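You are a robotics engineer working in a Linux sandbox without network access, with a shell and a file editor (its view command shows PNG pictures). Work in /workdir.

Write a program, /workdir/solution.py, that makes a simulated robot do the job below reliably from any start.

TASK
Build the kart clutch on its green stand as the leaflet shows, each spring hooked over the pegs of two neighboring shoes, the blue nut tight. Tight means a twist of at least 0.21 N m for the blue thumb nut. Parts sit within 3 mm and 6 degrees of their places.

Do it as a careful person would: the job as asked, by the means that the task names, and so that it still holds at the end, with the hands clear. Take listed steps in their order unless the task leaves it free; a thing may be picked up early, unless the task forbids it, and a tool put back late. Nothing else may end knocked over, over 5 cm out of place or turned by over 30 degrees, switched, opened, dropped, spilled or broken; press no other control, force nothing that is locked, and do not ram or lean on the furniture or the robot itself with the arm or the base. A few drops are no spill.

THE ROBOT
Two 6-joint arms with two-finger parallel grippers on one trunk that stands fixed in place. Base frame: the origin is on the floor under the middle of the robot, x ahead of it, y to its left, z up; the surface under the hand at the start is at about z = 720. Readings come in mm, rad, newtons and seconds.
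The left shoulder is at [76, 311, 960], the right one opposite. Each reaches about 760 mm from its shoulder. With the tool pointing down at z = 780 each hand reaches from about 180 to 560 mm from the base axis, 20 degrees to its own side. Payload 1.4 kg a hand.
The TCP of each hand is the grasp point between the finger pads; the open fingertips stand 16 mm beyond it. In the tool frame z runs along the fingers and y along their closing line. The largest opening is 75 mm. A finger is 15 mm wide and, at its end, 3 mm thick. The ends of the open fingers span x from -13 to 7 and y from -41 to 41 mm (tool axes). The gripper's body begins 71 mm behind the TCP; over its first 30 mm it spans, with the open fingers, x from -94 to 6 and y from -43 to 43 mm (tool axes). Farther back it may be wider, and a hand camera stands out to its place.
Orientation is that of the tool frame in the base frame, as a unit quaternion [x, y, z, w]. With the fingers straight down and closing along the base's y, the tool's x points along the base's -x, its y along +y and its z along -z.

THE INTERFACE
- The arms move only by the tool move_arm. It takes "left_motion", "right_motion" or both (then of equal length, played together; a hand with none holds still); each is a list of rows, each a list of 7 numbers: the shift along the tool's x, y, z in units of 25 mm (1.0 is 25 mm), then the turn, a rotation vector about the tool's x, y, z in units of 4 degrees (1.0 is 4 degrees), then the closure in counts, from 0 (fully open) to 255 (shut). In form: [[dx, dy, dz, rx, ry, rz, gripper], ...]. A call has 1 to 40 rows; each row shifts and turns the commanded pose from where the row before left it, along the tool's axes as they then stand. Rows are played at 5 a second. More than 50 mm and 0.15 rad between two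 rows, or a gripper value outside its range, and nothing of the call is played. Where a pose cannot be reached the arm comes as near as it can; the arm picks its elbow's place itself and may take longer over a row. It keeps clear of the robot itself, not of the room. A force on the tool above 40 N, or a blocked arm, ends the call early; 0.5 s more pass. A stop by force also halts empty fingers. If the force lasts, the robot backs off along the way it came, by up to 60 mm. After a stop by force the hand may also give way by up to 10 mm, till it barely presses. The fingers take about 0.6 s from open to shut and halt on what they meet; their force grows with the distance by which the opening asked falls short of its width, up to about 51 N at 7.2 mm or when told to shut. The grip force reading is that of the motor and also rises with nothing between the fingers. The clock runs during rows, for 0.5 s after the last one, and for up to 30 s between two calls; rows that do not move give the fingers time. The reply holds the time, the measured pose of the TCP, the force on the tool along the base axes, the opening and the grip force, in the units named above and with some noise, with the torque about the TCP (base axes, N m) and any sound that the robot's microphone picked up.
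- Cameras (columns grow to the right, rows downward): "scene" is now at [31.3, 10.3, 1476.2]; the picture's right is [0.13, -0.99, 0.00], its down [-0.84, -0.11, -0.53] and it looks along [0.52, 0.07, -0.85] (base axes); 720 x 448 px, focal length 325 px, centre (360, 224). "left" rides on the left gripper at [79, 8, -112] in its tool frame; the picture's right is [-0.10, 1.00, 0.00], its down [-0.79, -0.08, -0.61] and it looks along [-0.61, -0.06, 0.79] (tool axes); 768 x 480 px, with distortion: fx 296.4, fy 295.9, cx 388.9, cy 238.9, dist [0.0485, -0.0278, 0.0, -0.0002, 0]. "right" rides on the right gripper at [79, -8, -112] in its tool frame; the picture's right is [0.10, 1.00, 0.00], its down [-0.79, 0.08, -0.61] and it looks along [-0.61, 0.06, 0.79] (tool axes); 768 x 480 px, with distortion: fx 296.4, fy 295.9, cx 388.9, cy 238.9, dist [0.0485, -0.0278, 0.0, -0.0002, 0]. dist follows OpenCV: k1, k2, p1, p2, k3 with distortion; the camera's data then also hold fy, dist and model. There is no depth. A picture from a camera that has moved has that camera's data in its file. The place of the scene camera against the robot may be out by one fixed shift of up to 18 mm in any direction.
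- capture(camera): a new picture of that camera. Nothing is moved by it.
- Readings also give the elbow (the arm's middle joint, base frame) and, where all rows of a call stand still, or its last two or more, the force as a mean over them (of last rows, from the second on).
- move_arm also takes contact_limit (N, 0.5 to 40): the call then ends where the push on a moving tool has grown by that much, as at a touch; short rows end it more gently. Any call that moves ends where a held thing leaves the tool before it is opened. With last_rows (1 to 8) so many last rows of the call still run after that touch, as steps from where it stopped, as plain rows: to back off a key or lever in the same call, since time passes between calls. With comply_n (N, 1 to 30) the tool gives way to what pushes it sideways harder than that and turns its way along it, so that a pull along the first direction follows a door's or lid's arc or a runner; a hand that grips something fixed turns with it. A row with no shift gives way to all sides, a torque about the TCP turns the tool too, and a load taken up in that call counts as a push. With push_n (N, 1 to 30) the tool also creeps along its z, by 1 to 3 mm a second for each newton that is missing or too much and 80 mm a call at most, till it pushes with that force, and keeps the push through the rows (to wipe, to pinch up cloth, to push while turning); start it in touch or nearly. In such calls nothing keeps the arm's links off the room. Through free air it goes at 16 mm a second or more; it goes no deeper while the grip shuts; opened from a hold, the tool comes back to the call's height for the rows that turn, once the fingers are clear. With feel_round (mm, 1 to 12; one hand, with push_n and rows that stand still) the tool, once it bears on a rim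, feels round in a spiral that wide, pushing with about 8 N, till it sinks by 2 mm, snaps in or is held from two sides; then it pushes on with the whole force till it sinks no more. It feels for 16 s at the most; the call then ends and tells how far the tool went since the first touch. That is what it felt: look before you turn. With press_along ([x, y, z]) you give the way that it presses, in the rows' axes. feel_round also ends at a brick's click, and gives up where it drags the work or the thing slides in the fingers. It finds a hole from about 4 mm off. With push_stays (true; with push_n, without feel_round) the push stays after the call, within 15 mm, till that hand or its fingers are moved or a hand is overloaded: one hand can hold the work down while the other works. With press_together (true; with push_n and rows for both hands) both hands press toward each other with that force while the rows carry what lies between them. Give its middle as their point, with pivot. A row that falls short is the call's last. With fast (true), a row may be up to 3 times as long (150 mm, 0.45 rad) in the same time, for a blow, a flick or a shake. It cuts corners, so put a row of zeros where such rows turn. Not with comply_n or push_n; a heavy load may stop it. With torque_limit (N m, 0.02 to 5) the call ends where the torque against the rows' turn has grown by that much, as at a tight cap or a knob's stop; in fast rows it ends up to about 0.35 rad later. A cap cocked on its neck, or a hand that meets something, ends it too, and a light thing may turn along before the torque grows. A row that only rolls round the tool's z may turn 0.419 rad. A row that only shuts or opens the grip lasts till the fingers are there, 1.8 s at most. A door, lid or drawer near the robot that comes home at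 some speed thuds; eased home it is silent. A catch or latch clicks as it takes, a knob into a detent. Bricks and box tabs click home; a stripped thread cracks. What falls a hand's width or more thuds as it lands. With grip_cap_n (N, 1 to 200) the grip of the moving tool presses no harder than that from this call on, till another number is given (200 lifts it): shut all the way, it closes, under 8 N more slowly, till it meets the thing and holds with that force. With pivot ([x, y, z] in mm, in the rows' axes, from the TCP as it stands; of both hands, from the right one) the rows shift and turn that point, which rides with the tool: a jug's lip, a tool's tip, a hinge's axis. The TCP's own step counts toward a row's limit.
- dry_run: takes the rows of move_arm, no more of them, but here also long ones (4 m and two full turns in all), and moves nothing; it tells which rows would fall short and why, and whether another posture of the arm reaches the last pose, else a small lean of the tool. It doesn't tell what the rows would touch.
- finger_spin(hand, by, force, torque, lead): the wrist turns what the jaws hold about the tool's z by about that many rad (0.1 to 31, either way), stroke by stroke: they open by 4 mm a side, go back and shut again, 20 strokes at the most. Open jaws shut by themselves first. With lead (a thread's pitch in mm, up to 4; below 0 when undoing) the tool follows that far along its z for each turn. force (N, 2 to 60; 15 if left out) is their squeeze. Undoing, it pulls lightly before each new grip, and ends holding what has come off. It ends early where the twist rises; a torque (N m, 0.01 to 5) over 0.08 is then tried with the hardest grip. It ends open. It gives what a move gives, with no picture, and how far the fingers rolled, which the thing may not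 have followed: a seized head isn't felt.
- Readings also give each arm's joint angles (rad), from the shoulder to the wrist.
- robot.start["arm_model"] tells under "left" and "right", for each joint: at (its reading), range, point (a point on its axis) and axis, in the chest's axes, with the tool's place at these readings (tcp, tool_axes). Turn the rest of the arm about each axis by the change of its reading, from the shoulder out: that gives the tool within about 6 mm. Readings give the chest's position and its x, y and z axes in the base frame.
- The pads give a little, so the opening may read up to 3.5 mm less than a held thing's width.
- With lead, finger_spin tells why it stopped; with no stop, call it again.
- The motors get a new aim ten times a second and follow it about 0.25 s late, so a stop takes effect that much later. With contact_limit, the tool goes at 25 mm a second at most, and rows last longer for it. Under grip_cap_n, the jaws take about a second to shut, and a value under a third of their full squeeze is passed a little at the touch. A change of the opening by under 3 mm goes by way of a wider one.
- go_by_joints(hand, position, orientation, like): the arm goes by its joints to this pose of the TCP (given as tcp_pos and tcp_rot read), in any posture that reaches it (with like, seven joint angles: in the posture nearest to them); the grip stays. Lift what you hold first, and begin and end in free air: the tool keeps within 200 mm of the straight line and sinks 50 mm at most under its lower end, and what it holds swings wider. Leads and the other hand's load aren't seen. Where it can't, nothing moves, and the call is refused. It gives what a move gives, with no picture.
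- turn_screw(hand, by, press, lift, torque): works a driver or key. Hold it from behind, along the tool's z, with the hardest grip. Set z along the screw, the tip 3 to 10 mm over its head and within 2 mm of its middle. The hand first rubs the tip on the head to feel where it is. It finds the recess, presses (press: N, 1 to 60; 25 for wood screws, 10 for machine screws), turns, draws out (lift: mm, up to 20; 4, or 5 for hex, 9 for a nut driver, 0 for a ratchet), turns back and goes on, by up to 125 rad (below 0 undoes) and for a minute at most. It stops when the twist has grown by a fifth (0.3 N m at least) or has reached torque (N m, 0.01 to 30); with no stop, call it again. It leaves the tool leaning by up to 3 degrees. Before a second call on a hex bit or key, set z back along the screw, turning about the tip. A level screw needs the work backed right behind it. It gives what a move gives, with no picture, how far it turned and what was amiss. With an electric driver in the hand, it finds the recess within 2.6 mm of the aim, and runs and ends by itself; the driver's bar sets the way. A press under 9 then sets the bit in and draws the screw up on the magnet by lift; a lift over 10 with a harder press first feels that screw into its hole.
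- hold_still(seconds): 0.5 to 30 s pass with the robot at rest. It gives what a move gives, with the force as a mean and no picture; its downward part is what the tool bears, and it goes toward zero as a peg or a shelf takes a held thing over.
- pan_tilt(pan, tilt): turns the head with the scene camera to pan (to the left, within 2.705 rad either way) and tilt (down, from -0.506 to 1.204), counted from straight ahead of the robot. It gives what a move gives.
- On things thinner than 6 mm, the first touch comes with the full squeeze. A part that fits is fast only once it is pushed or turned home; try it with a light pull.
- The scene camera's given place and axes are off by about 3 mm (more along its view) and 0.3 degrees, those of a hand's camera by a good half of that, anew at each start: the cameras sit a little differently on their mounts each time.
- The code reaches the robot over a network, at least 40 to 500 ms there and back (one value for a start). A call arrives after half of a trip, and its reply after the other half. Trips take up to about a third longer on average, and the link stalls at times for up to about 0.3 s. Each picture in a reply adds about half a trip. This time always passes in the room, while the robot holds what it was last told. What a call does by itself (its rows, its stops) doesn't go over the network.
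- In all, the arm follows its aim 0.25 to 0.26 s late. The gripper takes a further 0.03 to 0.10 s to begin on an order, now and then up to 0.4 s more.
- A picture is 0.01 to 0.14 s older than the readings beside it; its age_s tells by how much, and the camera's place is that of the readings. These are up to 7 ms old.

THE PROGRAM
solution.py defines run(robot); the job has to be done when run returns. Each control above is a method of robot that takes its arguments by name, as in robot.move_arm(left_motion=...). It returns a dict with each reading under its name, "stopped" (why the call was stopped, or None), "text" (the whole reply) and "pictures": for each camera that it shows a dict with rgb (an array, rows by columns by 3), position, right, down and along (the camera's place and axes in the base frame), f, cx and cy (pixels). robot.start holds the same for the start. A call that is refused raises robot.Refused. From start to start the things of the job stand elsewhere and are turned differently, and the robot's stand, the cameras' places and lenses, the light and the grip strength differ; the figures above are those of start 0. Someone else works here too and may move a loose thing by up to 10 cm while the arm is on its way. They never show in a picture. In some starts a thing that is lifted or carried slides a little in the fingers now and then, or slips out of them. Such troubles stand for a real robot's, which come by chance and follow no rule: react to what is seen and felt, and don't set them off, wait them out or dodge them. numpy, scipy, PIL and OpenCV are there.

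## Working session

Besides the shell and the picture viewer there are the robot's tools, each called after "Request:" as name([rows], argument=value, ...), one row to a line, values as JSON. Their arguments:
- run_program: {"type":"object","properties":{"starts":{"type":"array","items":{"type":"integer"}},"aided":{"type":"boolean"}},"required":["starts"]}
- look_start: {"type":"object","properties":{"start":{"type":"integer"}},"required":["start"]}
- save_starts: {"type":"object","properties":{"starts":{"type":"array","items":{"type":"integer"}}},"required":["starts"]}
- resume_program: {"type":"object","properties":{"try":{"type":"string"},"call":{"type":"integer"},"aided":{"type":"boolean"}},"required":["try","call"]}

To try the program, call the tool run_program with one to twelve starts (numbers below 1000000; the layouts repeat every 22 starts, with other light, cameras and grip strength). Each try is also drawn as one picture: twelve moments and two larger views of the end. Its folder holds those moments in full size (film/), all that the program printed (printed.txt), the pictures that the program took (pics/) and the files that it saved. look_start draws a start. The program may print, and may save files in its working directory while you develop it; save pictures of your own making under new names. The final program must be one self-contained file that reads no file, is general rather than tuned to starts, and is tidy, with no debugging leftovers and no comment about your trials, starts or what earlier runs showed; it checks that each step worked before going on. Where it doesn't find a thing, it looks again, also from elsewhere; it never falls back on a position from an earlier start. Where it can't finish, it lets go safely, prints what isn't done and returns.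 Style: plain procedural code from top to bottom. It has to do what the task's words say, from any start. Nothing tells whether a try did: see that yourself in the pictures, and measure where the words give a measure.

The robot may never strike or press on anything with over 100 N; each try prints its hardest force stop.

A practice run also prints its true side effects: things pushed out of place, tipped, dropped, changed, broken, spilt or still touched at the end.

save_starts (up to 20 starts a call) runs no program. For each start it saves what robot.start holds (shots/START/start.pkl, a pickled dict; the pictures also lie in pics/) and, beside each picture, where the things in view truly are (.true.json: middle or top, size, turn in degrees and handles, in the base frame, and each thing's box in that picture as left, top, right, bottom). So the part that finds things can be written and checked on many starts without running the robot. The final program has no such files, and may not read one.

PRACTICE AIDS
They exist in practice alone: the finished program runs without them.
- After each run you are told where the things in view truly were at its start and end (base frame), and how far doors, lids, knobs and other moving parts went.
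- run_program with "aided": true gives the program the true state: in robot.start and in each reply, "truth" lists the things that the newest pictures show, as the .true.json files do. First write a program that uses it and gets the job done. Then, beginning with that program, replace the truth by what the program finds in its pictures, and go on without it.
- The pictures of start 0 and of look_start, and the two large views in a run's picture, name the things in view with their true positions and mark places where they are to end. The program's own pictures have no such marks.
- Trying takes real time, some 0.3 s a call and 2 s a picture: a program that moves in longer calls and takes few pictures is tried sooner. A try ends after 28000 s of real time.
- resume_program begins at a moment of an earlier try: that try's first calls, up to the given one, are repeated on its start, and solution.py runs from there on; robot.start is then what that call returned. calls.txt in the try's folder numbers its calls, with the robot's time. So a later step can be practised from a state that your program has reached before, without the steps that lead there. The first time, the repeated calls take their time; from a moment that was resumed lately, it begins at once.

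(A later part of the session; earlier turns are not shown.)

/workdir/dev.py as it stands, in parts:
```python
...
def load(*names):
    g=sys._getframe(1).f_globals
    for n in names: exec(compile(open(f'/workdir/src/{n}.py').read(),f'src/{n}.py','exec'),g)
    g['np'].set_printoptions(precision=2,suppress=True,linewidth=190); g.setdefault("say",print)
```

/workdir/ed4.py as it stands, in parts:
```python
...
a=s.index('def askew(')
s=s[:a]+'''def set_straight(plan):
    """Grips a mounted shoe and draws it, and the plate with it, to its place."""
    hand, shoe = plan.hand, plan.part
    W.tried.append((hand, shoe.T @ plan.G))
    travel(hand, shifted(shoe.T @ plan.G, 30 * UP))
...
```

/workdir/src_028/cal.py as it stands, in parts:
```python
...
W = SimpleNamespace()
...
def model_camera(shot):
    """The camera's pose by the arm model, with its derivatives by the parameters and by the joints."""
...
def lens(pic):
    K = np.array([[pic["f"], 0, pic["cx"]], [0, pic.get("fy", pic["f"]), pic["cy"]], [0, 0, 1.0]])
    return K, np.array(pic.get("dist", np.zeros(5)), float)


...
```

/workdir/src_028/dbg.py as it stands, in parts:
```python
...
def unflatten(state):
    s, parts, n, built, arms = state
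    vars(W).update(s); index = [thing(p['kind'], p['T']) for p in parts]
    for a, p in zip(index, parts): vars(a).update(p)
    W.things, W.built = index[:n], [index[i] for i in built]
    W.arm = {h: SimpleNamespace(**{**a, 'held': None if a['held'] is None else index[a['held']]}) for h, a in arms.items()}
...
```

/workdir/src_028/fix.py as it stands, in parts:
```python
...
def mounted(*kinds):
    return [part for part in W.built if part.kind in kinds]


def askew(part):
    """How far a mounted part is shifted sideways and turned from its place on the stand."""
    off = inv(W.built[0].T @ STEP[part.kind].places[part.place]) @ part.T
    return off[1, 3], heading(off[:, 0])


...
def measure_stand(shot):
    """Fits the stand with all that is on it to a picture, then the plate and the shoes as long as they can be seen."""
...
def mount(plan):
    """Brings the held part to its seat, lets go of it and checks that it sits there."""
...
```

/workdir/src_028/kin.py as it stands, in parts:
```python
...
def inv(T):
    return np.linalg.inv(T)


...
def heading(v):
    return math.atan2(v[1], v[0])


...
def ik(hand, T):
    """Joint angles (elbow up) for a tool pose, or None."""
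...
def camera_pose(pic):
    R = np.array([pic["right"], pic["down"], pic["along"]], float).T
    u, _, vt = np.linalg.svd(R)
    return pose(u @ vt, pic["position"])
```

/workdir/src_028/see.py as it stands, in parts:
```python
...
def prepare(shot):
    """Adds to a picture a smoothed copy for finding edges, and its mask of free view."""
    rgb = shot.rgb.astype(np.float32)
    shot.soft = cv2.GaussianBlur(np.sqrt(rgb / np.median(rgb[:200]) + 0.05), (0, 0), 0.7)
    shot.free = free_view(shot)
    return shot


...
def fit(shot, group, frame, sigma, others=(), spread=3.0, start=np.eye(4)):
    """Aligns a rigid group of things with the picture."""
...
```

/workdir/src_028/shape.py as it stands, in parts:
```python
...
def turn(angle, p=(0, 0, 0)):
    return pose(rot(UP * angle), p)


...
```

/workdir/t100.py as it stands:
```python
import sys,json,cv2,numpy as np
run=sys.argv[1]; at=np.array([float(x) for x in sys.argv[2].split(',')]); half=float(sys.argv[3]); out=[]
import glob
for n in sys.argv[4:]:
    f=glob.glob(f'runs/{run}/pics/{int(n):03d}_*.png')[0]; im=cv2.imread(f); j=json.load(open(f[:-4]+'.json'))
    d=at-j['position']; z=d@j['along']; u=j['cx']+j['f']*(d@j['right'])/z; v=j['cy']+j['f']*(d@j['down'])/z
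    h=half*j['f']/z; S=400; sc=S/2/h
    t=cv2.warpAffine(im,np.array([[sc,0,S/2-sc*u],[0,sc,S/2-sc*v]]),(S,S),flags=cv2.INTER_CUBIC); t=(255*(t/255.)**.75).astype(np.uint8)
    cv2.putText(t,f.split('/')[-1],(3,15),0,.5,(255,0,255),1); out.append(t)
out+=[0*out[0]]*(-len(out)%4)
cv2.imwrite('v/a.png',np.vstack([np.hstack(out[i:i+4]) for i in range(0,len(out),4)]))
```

```bash
cd /workdir; cat src/mot.py; cat runs/028_start188/pics/364_left.json; cat dev.py
```

```text
# ---- Moving the soft arms ----

# How far each joint lags behind its command: bare friction, more for each N m that it bears, and the sag for each N m.
FRICTION = np.array([[4.8, 5, 3, 13.5, 11.3, 13.5], [0, 2.4, 3, 9, 13, 0], [0, -0.3, -0.6, 0, -17, 0]]) * 1e-3
STIFFNESS = np.array([80.0, 80, 80, 10, 10, 10])
# Postures of the left arm, mirrored for the right one: the tool's place, then its tilt, roll and lean in degrees.
SURVEY = [(300, 480, 930, -5, 0, 0), (480, 470, 930, 30, -20, 0), (450, 350, 900, 15, 70, 0), (520, 280, 930, 35, 0, 10),
          (320, 290, 920, -5, -60, 0), (400, 150, 900, 5, -90, -10), (500, 80, 930, 30, 10, 0),
          (300, 60, 920, -5, 30, 10), (380, 100, 880, 20, 80, 0)]
PARK = (220, 560, 960, 0, 0, 0)


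class Setback(Exception):
    """A step did not work out; the job looks again and has another go."""


def counts(opening):
    return float(np.clip(255 * (1 - opening / 75), 0, 255))


def read_joints(reply, hand):
    """The motor angles, sharpened by the finer reading of the tool's place."""
    q = joints(reply, hand)
    T, P, A = chain(hand, q)
    seen = read_pose(reply, hand)
    J = np.vstack([np.eye(6) / 7e-4, np.cross(A, T[:3, 3] - P).T / 0.1, A.T / 1e-3])
    r = np.r_[np.zeros(6), (seen[:3, 3] - T[:3, 3]) / 0.1, rotvec(seen[:3, :3] @ T[:3, :3].T) / 1e-3]
    return q + np.linalg.lstsq(J, r, rcond=None)[0]


def follow(arm, q):
    """Keeps track of the side of its backlash on which each joint rests."""
    arm.slack = np.clip(arm.slack + (q - arm.q) / 2e-3, -1, 1)
    arm.q = q


def note(reply):
    for hand, arm in W.arm.items():
        follow(arm, read_joints(reply, hand))
        arm.opening = reply[hand + "_opening"]
    W.reply = reply
    return reply


def tool(hand):
    return true_tool(hand, W.arm[hand].q, W.arm[hand].slack)


def row(A, B):
    D = inv(A) @ B
    return np.round(np.r_[D[:3, 3] / 25, np.degrees(rotvec(D[:3, :3])) / 4], 3)


def gripping(hand, width):
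    """Whether the fingers stand as far apart as they do on something of this width."""
    return max(width - 4.5, 0.45 * width) < W.arm[hand].opening < width + 3


def send(hand, rows, **options):
    """Has rows played. Tells whether all of them were; if not, the arms' commands begin anew from where they stand."""
    reply = note(W.robot.move_arm(**{hand + "_motion": rows}, **options))
    stopped = reply["stopped"] or "out of reach" in reply["text"]
    if stopped:
        say("STOP", hand, reply["stopped"], [l for l in reply["text"].split("\n") if not l.startswith(("left", "right", "chest", "head", "t:", "stopped"))])  #D
        for side, arm in W.arm.items():
            arm.aim, arm.doubt = fk(side, arm.q), 0.6
    return not stopped


def play(hand, aims, **options):
    """Commands a list of joint angles, one a row. Tells whether all of them were played."""
    arm = W.arm[hand]
    rows, last = [], ik(hand, arm.aim)
    for q in aims:
        q = np.clip(q, np.maximum(LIMITS[:, 0] + 0.005, [-9, -9, 0.33, -9, -9, -9]), LIMITS[:, 1] - 0.005)
        whole = row(arm.aim, fk(hand, q))
        n = max(1, math.ceil(np.linalg.norm(whole[:3]) * 25 / 46), math.ceil(np.radians(np.linalg.norm(whole[3:]) * 4) / 0.138))
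        for k in range(1, n + 1):
            step = row(arm.aim, fk(hand, last + (q - last) * k / n))
            rows.append(step.tolist() + [arm.grip])
            arm.aim = arm.aim @ pose(rot(np.radians(4 * step[3:])), 25 * step[:3])
        last = q
    rows += [[0.0] * 6 + [arm.grip]] * 3
    for first in range(0, len(rows), 40):
        done = send(hand, rows[first:first + 40], **options)
        if arm.held and not gripping(hand, arm.hold.width):
            W.fallen, arm.held, arm.load = carried(hand), None, 0.0
            raise Setback("the %s slipped out of the fingers" % W.fallen.kind)
        if not done:
            return False
    return True


def sag(hand, q):
    """How far the joints have to be led to bear the arm and its load."""
    T, P, A = chain(hand, q + W.model[hand][:6])
    lever = np.cross(A, T[:3, 3] - P)[:, 2] * 1e-3
    return FRICTION[2] * gravity_torque(hand, q) + lever * W.arm[hand].load / STIFFNESS


def lead(hand, path):
    """Aims for a path of motor angles: each joint is led by its friction, in the way that it moves, and by its share of the load."""
    arm = W.arm[hand]
    aims, at = [], arm.q.copy()
    for q in path:
        moves = abs(q - at) > 1.2e-3
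        arm.way = np.where(moves, np.sign(q - at), arm.way)
        at = np.where(moves, q, at)
        aims.append(q + arm.way * (arm.friction + FRICTION[1] * abs(gravity_torque(hand, q))) + sag(hand, q))
    return aims


def drive(hand, path, free=True, **options):
    """Follows a path of motor angles. In free air, what is left of the way improves the figures for friction and for the commanded pose."""
    arm = W.arm[hand]
    start = arm.q  #D
    done = play(hand, lead(hand, path), **options)
    DRIVES.append((hand, start, path[-1], ik(hand, arm.aim), arm.q, arm.way, arm.load, 0, free and done, len(path), arm.friction.copy()))  #D
    if done and free:
        miss = path[-1] - arm.q
        arm.friction = np.clip(arm.friction + 0.06 * np.clip(miss, -0.005, 0.005) * arm.way, FRICTION[0] - 0.005, FRICTION[0] + 0.005)
        gain = max(arm.doubt, 0.6 * ramp(abs(miss).max(), 0.01, 0.025)) / max(1, abs(miss).max() / 0.04)
        arm.aim, arm.doubt = fk(hand, ik(hand, arm.aim) - gain * miss), max(0.2, 0.7 * arm.doubt)
    return done


def eased(length, angle, step):
    """Shares of a way, row by row, that start and end gently."""
    n = math.ceil(max(length / step, angle / 0.125) * 1.25) + 1
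    speed = np.minimum(1, np.minimum(np.arange(1, n + 1) / 2, np.arange(n, 0, -1) ** 1.5 / 6))
    return np.cumsum(speed) / speed.sum()


def joint_path(hand, a, b, step=44.0):
    T = [fk(hand, a + (b - a) * k / 4) for k in range(5)]
    length = max(np.linalg.norm(q[:3, 3] - p[:3, 3]) for p, q in zip(T, T[1:])) * 4
    angle = max(np.linalg.norm(rotvec(p[:3, :3].T @ q[:3, :3])) for p, q in zip(T, T[1:])) * 4
    return [a + (b - a) * s for s in eased(length, max(angle, 0.8 * abs(b - a).max()), step)]


def angles(hand, T):
    """Motor angles for a tool pose; one that lies too far out is drawn in toward the shoulder."""
    inward = unit(np.r_[[60, 300 * SIDE[hand]] - T[:2, 3], 0])
    for pull in range(0, 120, 3):
        q = motor_angles(hand, shifted(T, pull * inward))
        if q is not None and q[2] > 0.38:
            break
    if margin(q) < -0.3:
        raise Setback("the arm does not reach there")
    return q


def line(hand, A, B, step):
    """Motor angles along a straight way between two tool poses; slower where the elbow has to swing far for it."""
    shift, spin = B[:3, 3] - A[:3, 3], rotvec(B[:3, :3] @ A[:3, :3].T)
    length = max(np.linalg.norm(shift), 200 * abs(angles(hand, A)[2] - angles(hand, B)[2]))
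    return [angles(hand, pose(rot(spin * s) @ A[:3, :3], A[:3, 3] + shift * s)) for s in eased(length, np.linalg.norm(spin), step)]


def move(hand, T, step=20.0, **options):
    return drive(hand, line(hand, tool(hand), T, step), **options)


def set_grip(hand, opening):
    W.arm[hand].grip = counts(opening)
    for _ in range(2):
        if send(hand, [[0.0] * 6 + [W.arm[hand].grip]]):
            return


def relax(hand):
    """Aims the arm at where it is, so that it no longer presses."""
    play(hand, [W.arm[hand].q + sag(hand, W.arm[hand].q)])


def open_clear(hand, opening):
    """Opens the fingers, and wider if they come to rest on something between them."""
    set_grip(hand, opening)
    if W.arm[hand].opening > opening + 1.5:
        say("WIDER", opening, W.arm[hand].opening)  #D
        set_grip(hand, W.arm[hand].opening + 6)


def posture(hand, x, y, z, tilt, roll, lean):
    s = SIDE[hand]
    tilt, roll, lean = np.radians([tilt, roll * s, lean * s])
    R = tool_axes(math.atan2(s * (y - 300), x - 60), tilt) @ rot([lean, 0, 0]) @ rot([0, 0, roll])
    return ik(hand, pose(R, [x, y * s, z]))


def swing(hand, q):
    return drive(hand, joint_path(hand, W.arm[hand].q, q))


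def shoot(camera):
    """Takes a picture. C is the camera's pose by the calibration, given the one that the robot tells."""
    pic = W.robot.capture(camera=camera)["pictures"][camera]
    K, dist = lens(pic)
    shot = SimpleNamespace(hand=camera, rgb=pic["rgb"], K=K, dist=dist, C=W.head @ camera_pose(pic), given=camera_pose(pic))
    if camera in SIDE:
        arm = W.arm[camera]
        shot.q, shot.slack, shot.scatter, shot.opening = arm.q, arm.slack, np.zeros(6), arm.opening
        if camera not in W.mount:
            return shot
        shot.C = model_camera(shot)[0]
    return prepare(shot)


def wake(robot):
    """Sets up what is known. things: all that is not in a hand. built: the stand and what is on it. tried: grasps that have failed.
    relays: how often the part in hand has been set down. last_seen: where a thing went missing. fallen: a part that has just slipped."""
    W.robot, W.reply, W.mount, W.head = robot, robot.start, {}, np.eye(4)
    W.things, W.built, W.tried, W.relays, W.last_seen, W.fallen = [], [], [], 0, None, None
    W.model = {hand: MODEL_MEAN.copy() for hand in SIDE}
    W.arm = {}
    for hand in SIDE:
        q = read_joints(robot.start, hand)
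        W.arm[hand] = SimpleNamespace(q=q, aim=fk(hand, q), slack=np.zeros(6), way=np.ones(6), friction=FRICTION[0].copy(), doubt=0.4,
                                      grip=0.0, opening=75.0, load=0.0, held=None, parked=True)


def nominal_mount(shots):
    """Where a hand's camera is said to sit on its tool; the places given with its pictures are all out by one shift."""
    tools = [fk(s.hand, s.q) for s in shots]
    A = np.vstack([np.c_[T[:3, :3], np.eye(3)] for T in tools] + [0.15 * np.eye(6)[3:]])
    place = np.linalg.lstsq(A, np.concatenate([s.given[:3, 3] - T[:3, 3] for s, T in zip(shots, tools)] + [np.zeros(3)]), rcond=None)[0][:3]
    return pose(Rotation.from_matrix([T[:3, :3].T @ s.given[:3, :3] for s, T in zip(shots, tools)]).mean().as_matrix(), place)


def survey():
    """Takes pictures of the bench from many postures and calibrates both arms with them."""
    shots = []
    for hand in SIDE:
        swing(hand, posture(hand, *PARK))
    for hand in SIDE:
        own = []
        for view in SURVEY:
            swing(hand, posture(hand, *view))
            own.append(shoot(hand))
        swing(hand, posture(hand, *PARK))
        W.mount[hand] = nominal_mount(own)
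        measure_mount(own)
        for s in own:
            s.C = model_camera(s)[0]
        shots += own
    if calibrate(shots) < 0.6 * len(shots):
        raise Setback("the pictures of the bench do not agree")
    return [prepare(s) for s in shots]
{"position": [374.4, 189.1, 946.1], "right": [0.1328, 0.991, -0.0111], "down": [0.811, -0.1022, 0.5761], "along": [0.5697, -0.0855, -0.8174], "f": 296.4, "cx": 388.9, "cy": 238.9, "fy": 295.9, "dist": [0.0485, -0.0278, 0.0, -0.0002, 0], "model": "radial", "age_s": 0.02}import pickle,glob,time,sys
def load(*names):
    g=sys._getframe(1).f_globals
    for n in names: exec(compile(open(f'/workdir/src/{n}.py').read(),f'src/{n}.py','exec'),g)
    g['np'].set_printoptions(precision=2,suppress=True,linewidth=190); g.setdefault("say",print)
```

```bash
cd /workdir && python3 lg.py 029_start188 | grep -E "mount|seated|pocket|SETBACK|raised" | tail -32 | cut -c1-170; sed -n '/^def model_camera/,/^$/p' src/cal.py; python3 t100.py 028_start188 460,150,780 70 $(ls runs/028_start188/pics | grep png | cut -d_ -f1 | sort -n | awk '$1>=144 && $1<=322' | tr '\n' ' ') && python3 -c "
import cv2; im=cv2.imread('/workdir/v/a.png'); h=im.shape[0]//400; import numpy as np
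t=[cv2.resize(im[i*400:i*400+400,j*400:j*400+400],(230,230),interpolation=cv2.INTER_AREA) for i in range(h) for j in range(4)]
t=[x for x in t if x.mean()>30]; t+=[0*t[0]]*(-len(t)%7); cv2.imwrite('/workdir/v/a.png',np.vstack([np.hstack(t[i:i+7]) for i in range(0,len(t),7)]))"
```

```text
def model_camera(shot):
    """The camera's pose by the arm model, with its derivatives by the parameters and by the joints."""
    hand = shot.hand
    B = joint_terms(hand, shot.q, shot.slack)
    T, P, A = chain(hand, shot.q + B @ W.model[hand] + shot.scatter)
    M = arm_mount(hand)
    C = M @ T @ camera_mount(hand)
    P, A = apply(M, P), A @ M[:3, :3].T
    J = np.vstack([np.cross(A, C[:3, 3] - P).T, A.T])
    D = J @ B
    D[:3, 6:9] = np.eye(3)
    D[:3, 9:11] = -skew(C[:3, 3] - P[0])[:, :2]
    D[3:5, 9:11] = np.eye(2)
    D[:3, 11:14] = D[3:, 14:17] = C[:3, :3]
    return C, D, J
```

View /workdir/v/a.png

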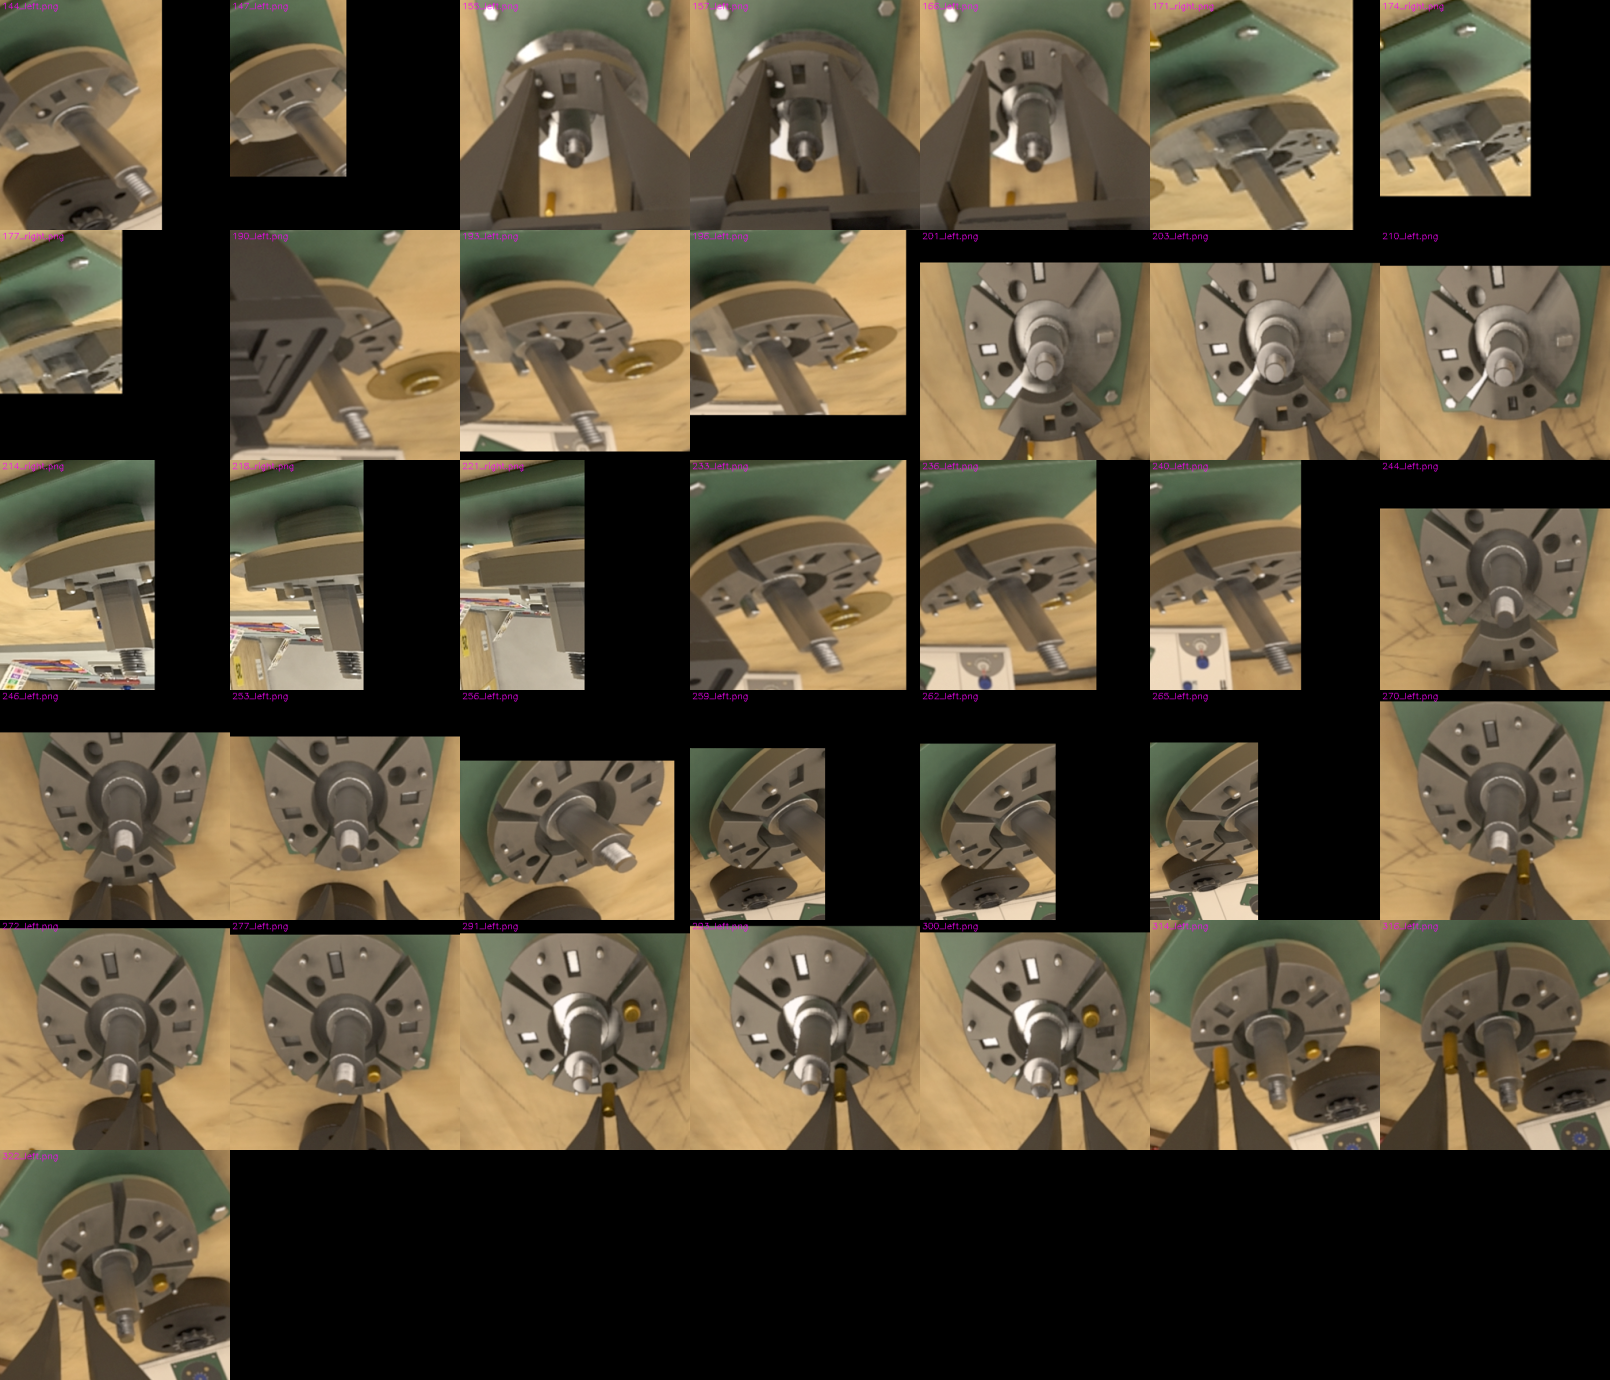

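```bash
cd /workdir && cat > t101.py <<'E'
from fake import *
import glob
cks=pickle.load(open('runs/029_start188/dev.pkl','rb'))[0]
def reset():
    n,reply,state=pickle.loads(cks[-1]);unflatten(state);W.reply=reply
reset()
print([p.kind for p in W.built])
def load_shot(n,run='028_start188'):
    f=glob.glob(f'runs/{run}/pics/{n:03d}_*.png')[0]; pic=json.load(open(f[:-4]+'.json')); pic['rgb']=cv2.imread(f)[...,::-1].copy()
    hand=f.split('_')[-1][:-4]; K,dist=lens(pic); given=camera_pose(pic)
    s=SimpleNamespace(hand=hand,rgb=pic['rgb'],K=K,dist=dist,given=given,q=ik(hand,given@inv(W.mount[hand])),slack=np.zeros(6),scatter=np.zeros(6),opening=75)
    s.C=model_camera(s)[0]; return s
if __name__=='__main__':
  for n,o in ((322,14),(355,8),(357,8),(364,14),(367,75),(369,75),(371,75),(373,75)):
    s=load_shot(n); s.opening=o; prepare(s)
    say=lambda *a:None
    reset(); measure_stand(s); measure_stand(s)
    got=np.degrees(askew(mounted('plate')[0])[1])
    g=mounted('plate','shoe','weight'); out=[]
    for a in range(-12,9,2):
        mv,ag=fit(s,g,g[0].T,[1e-3,1e-3,1e-3,1e-5,1e-5,0.03],W.built[:2],2.0,g[0].T@turn(math.radians(a-got))@inv(g[0].T))
        out.append('%.0f:%.2f'%(got+math.degrees(heading(mv[:,0])),ag))
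    print(n,'got %.1f'%got,' '.join(out))
E
python3 t101.py
```

```text
['stand', 'spacer', 'plate', 'shoe', 'shoe', 'shoe', 'shoe', 'weight', 'weight', 'weight', 'weight']
 763   stand 0.53 [467.96 147.49 720.12] [1.46 1.15 0.12] [ 0.07 -0.14 -0.08] yaws [ 0.  -2.7 -0.6 -0.6 -0.1] [-0.1  0.7 -0.7 -0.1]
 763   stand 0.59 [467.97 147.44 720.14] [ 0.07 -0.01  0.14] [ 0.08 -0.12 -0.05] yaws [ 0.1 -2.8 -0.6 -0.7 -0.3] [-0.1  0.7 -0.7 -0.2]
322 got 0.1 -10:0.38 -8:0.41 -7:0.41 -5:0.41 -2:0.46 0:0.61 0:0.61 0:0.61 4:0.45 4:0.44 7:0.38
 763   stand 0.55 [466.98 150.04 720.1 ] [-1.05  0.23  0.1 ] [ 0.03 -0.1   0.46] yaws [ 0.1 -1.8 -0.9  0.3  2.6] [-0.   0.4  0.1 -0.9]
 763   stand 0.60 [466.97 149.97 720.06] [0.08 0.01 0.06] [ 0.02 -0.09 -0.04] yaws [ 0.1 -1.7 -0.9  0.4  2.8] [-0.1  0.4  0.2 -0.9]
355 got 0.1 -8:0.36 -7:0.36 -7:0.36 -6:0.36 -2:0.41 0:0.62 0:0.62 0:0.62 1:0.50 4:0.38 7:0.36
 763   stand 0.53 [467.52 150.12 720.12] [-1.14  0.77  0.12] [ 0.03 -0.1   0.46] yaws [ 0.2 -1.9 -0.9  0.1  2.4] [-0.   0.5  0.  -0.8]
 763   stand 0.60 [467.54 150.02 720.07] [0.11 0.03 0.07] [ 0.02 -0.1  -0.08] yaws [ 0.1 -1.9 -0.9  0.2  2.5] [-0.1  0.5  0.1 -0.8]
357 got 0.1 -8:0.36 -8:0.36 -7:0.36 -6:0.35 -3:0.40 0:0.61 0:0.61 0:0.61 1:0.57 5:0.35 7:0.35
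 763   stand 0.37 [466.13 147.3  720.09] [ 1.7  -0.59  0.09] [-0.02 -0.08 -0.35] yaws [-1.3  0.7 -0.4 -3.8  1.9] [ 0.1  0.1 -1.7 -1.7]
 763   stand 0.43 [466.11 147.14 720.14] [ 0.23 -0.02  0.14] [-0.03 -0.01  0.02] yaws [-1.   1.  -2.  -4.7  2.3] [ 0.3  0.3 -1.5 -1.5]
364 got -1.0 -10:0.49 -9:0.48 -9:0.47 -6:0.44 -5:0.44 -1:0.36 -1:0.36 0:0.33 4:0.30 4:0.30 5:0.30
 763   stand 0.41 [466.32 147.58 720.07] [ 1.43 -0.45  0.07] [ 0.03 -0.07 -0.53] yaws [-0.3  0.6 -1.6 -0.3 -0.3] [ 0.7  0.7 -1.1 -0.7]
 763   stand 0.47 [466.3  147.43 720.08] [ 0.16 -0.01  0.08] [ 0.02 -0.06  0.12] yaws [-0.   0.7 -1.7 -0.6  0.2] [ 0.8  0.9 -0.9 -0.8]
367 got -0.0 -9:0.54 -9:0.54 -8:0.52 -6:0.54 -6:0.54 -1:0.40 0:0.41 0:0.41 3:0.36 4:0.35 6:0.34
 763   stand 0.35 [467.02 151.15 720.04] [-2.04  0.3   0.04] [0.01 0.02 0.19] yaws [-0.   0.4 -0.5 -0.3  2.5] [ 0.9  0.4 -0.6 -0.6]
 763   stand 0.40 [467.05 151.15 720.07] [-0.01  0.03  0.07] [0.01 0.   0.  ] yaws [-0.2  0.5 -0.7 -0.2  1.6] [ 0.8  0.3 -0.6 -0.4]
369 got -0.2 -9:0.47 -8:0.53 -7:0.53 -7:0.52 -6:0.43 -1:0.34 -0:0.35 1:0.32 2:0.31 4:0.30 7:0.30
 763   stand 0.47 [468.02 149.93 720.07] [-0.89  1.18  0.07] [ 0.11 -0.06  0.09] yaws [ 0.2 -0.6  0.1  0.4  0.4] [ 0.6  0.7 -0.8 -0.5]
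 763   stand 0.48 [468.05 149.9  720.02] [0.03 0.05 0.02] [ 0.09 -0.06 -0.01] yaws [ 0.2 -0.3  0.1  0.4  0.2] [ 0.7  0.7 -0.8 -0.6]
371 got 0.2 -9:0.50 -8:0.58 -7:0.59 -6:0.58 -6:0.57 -2:0.41 0:0.41 1:0.40 2:0.37 4:0.36 6:0.34
 763   stand 0.40 [466.95 147.85 720.06] [1.21 0.12 0.06] [ 0.08 -0.02 -0.34] yaws [ 0.4  0.1 -1.4 -0.8  0.9] [ 0.7  1.1 -0.7 -0.4]
 763   stand 0.45 [466.94 147.87 720.  ] [-0.    0.01  0.  ] [ 0.08 -0.01 -0.13] yaws [ 0.2  0.3 -1.8 -0.7  0.5] [ 0.8  1.  -0.8 -0.7]
373 got 0.2 -10:0.50 -8:0.56 -8:0.56 -6:0.55 -6:0.55 -2:0.36 0:0.38 2:0.35 3:0.35 3:0.35 6:0.29
```

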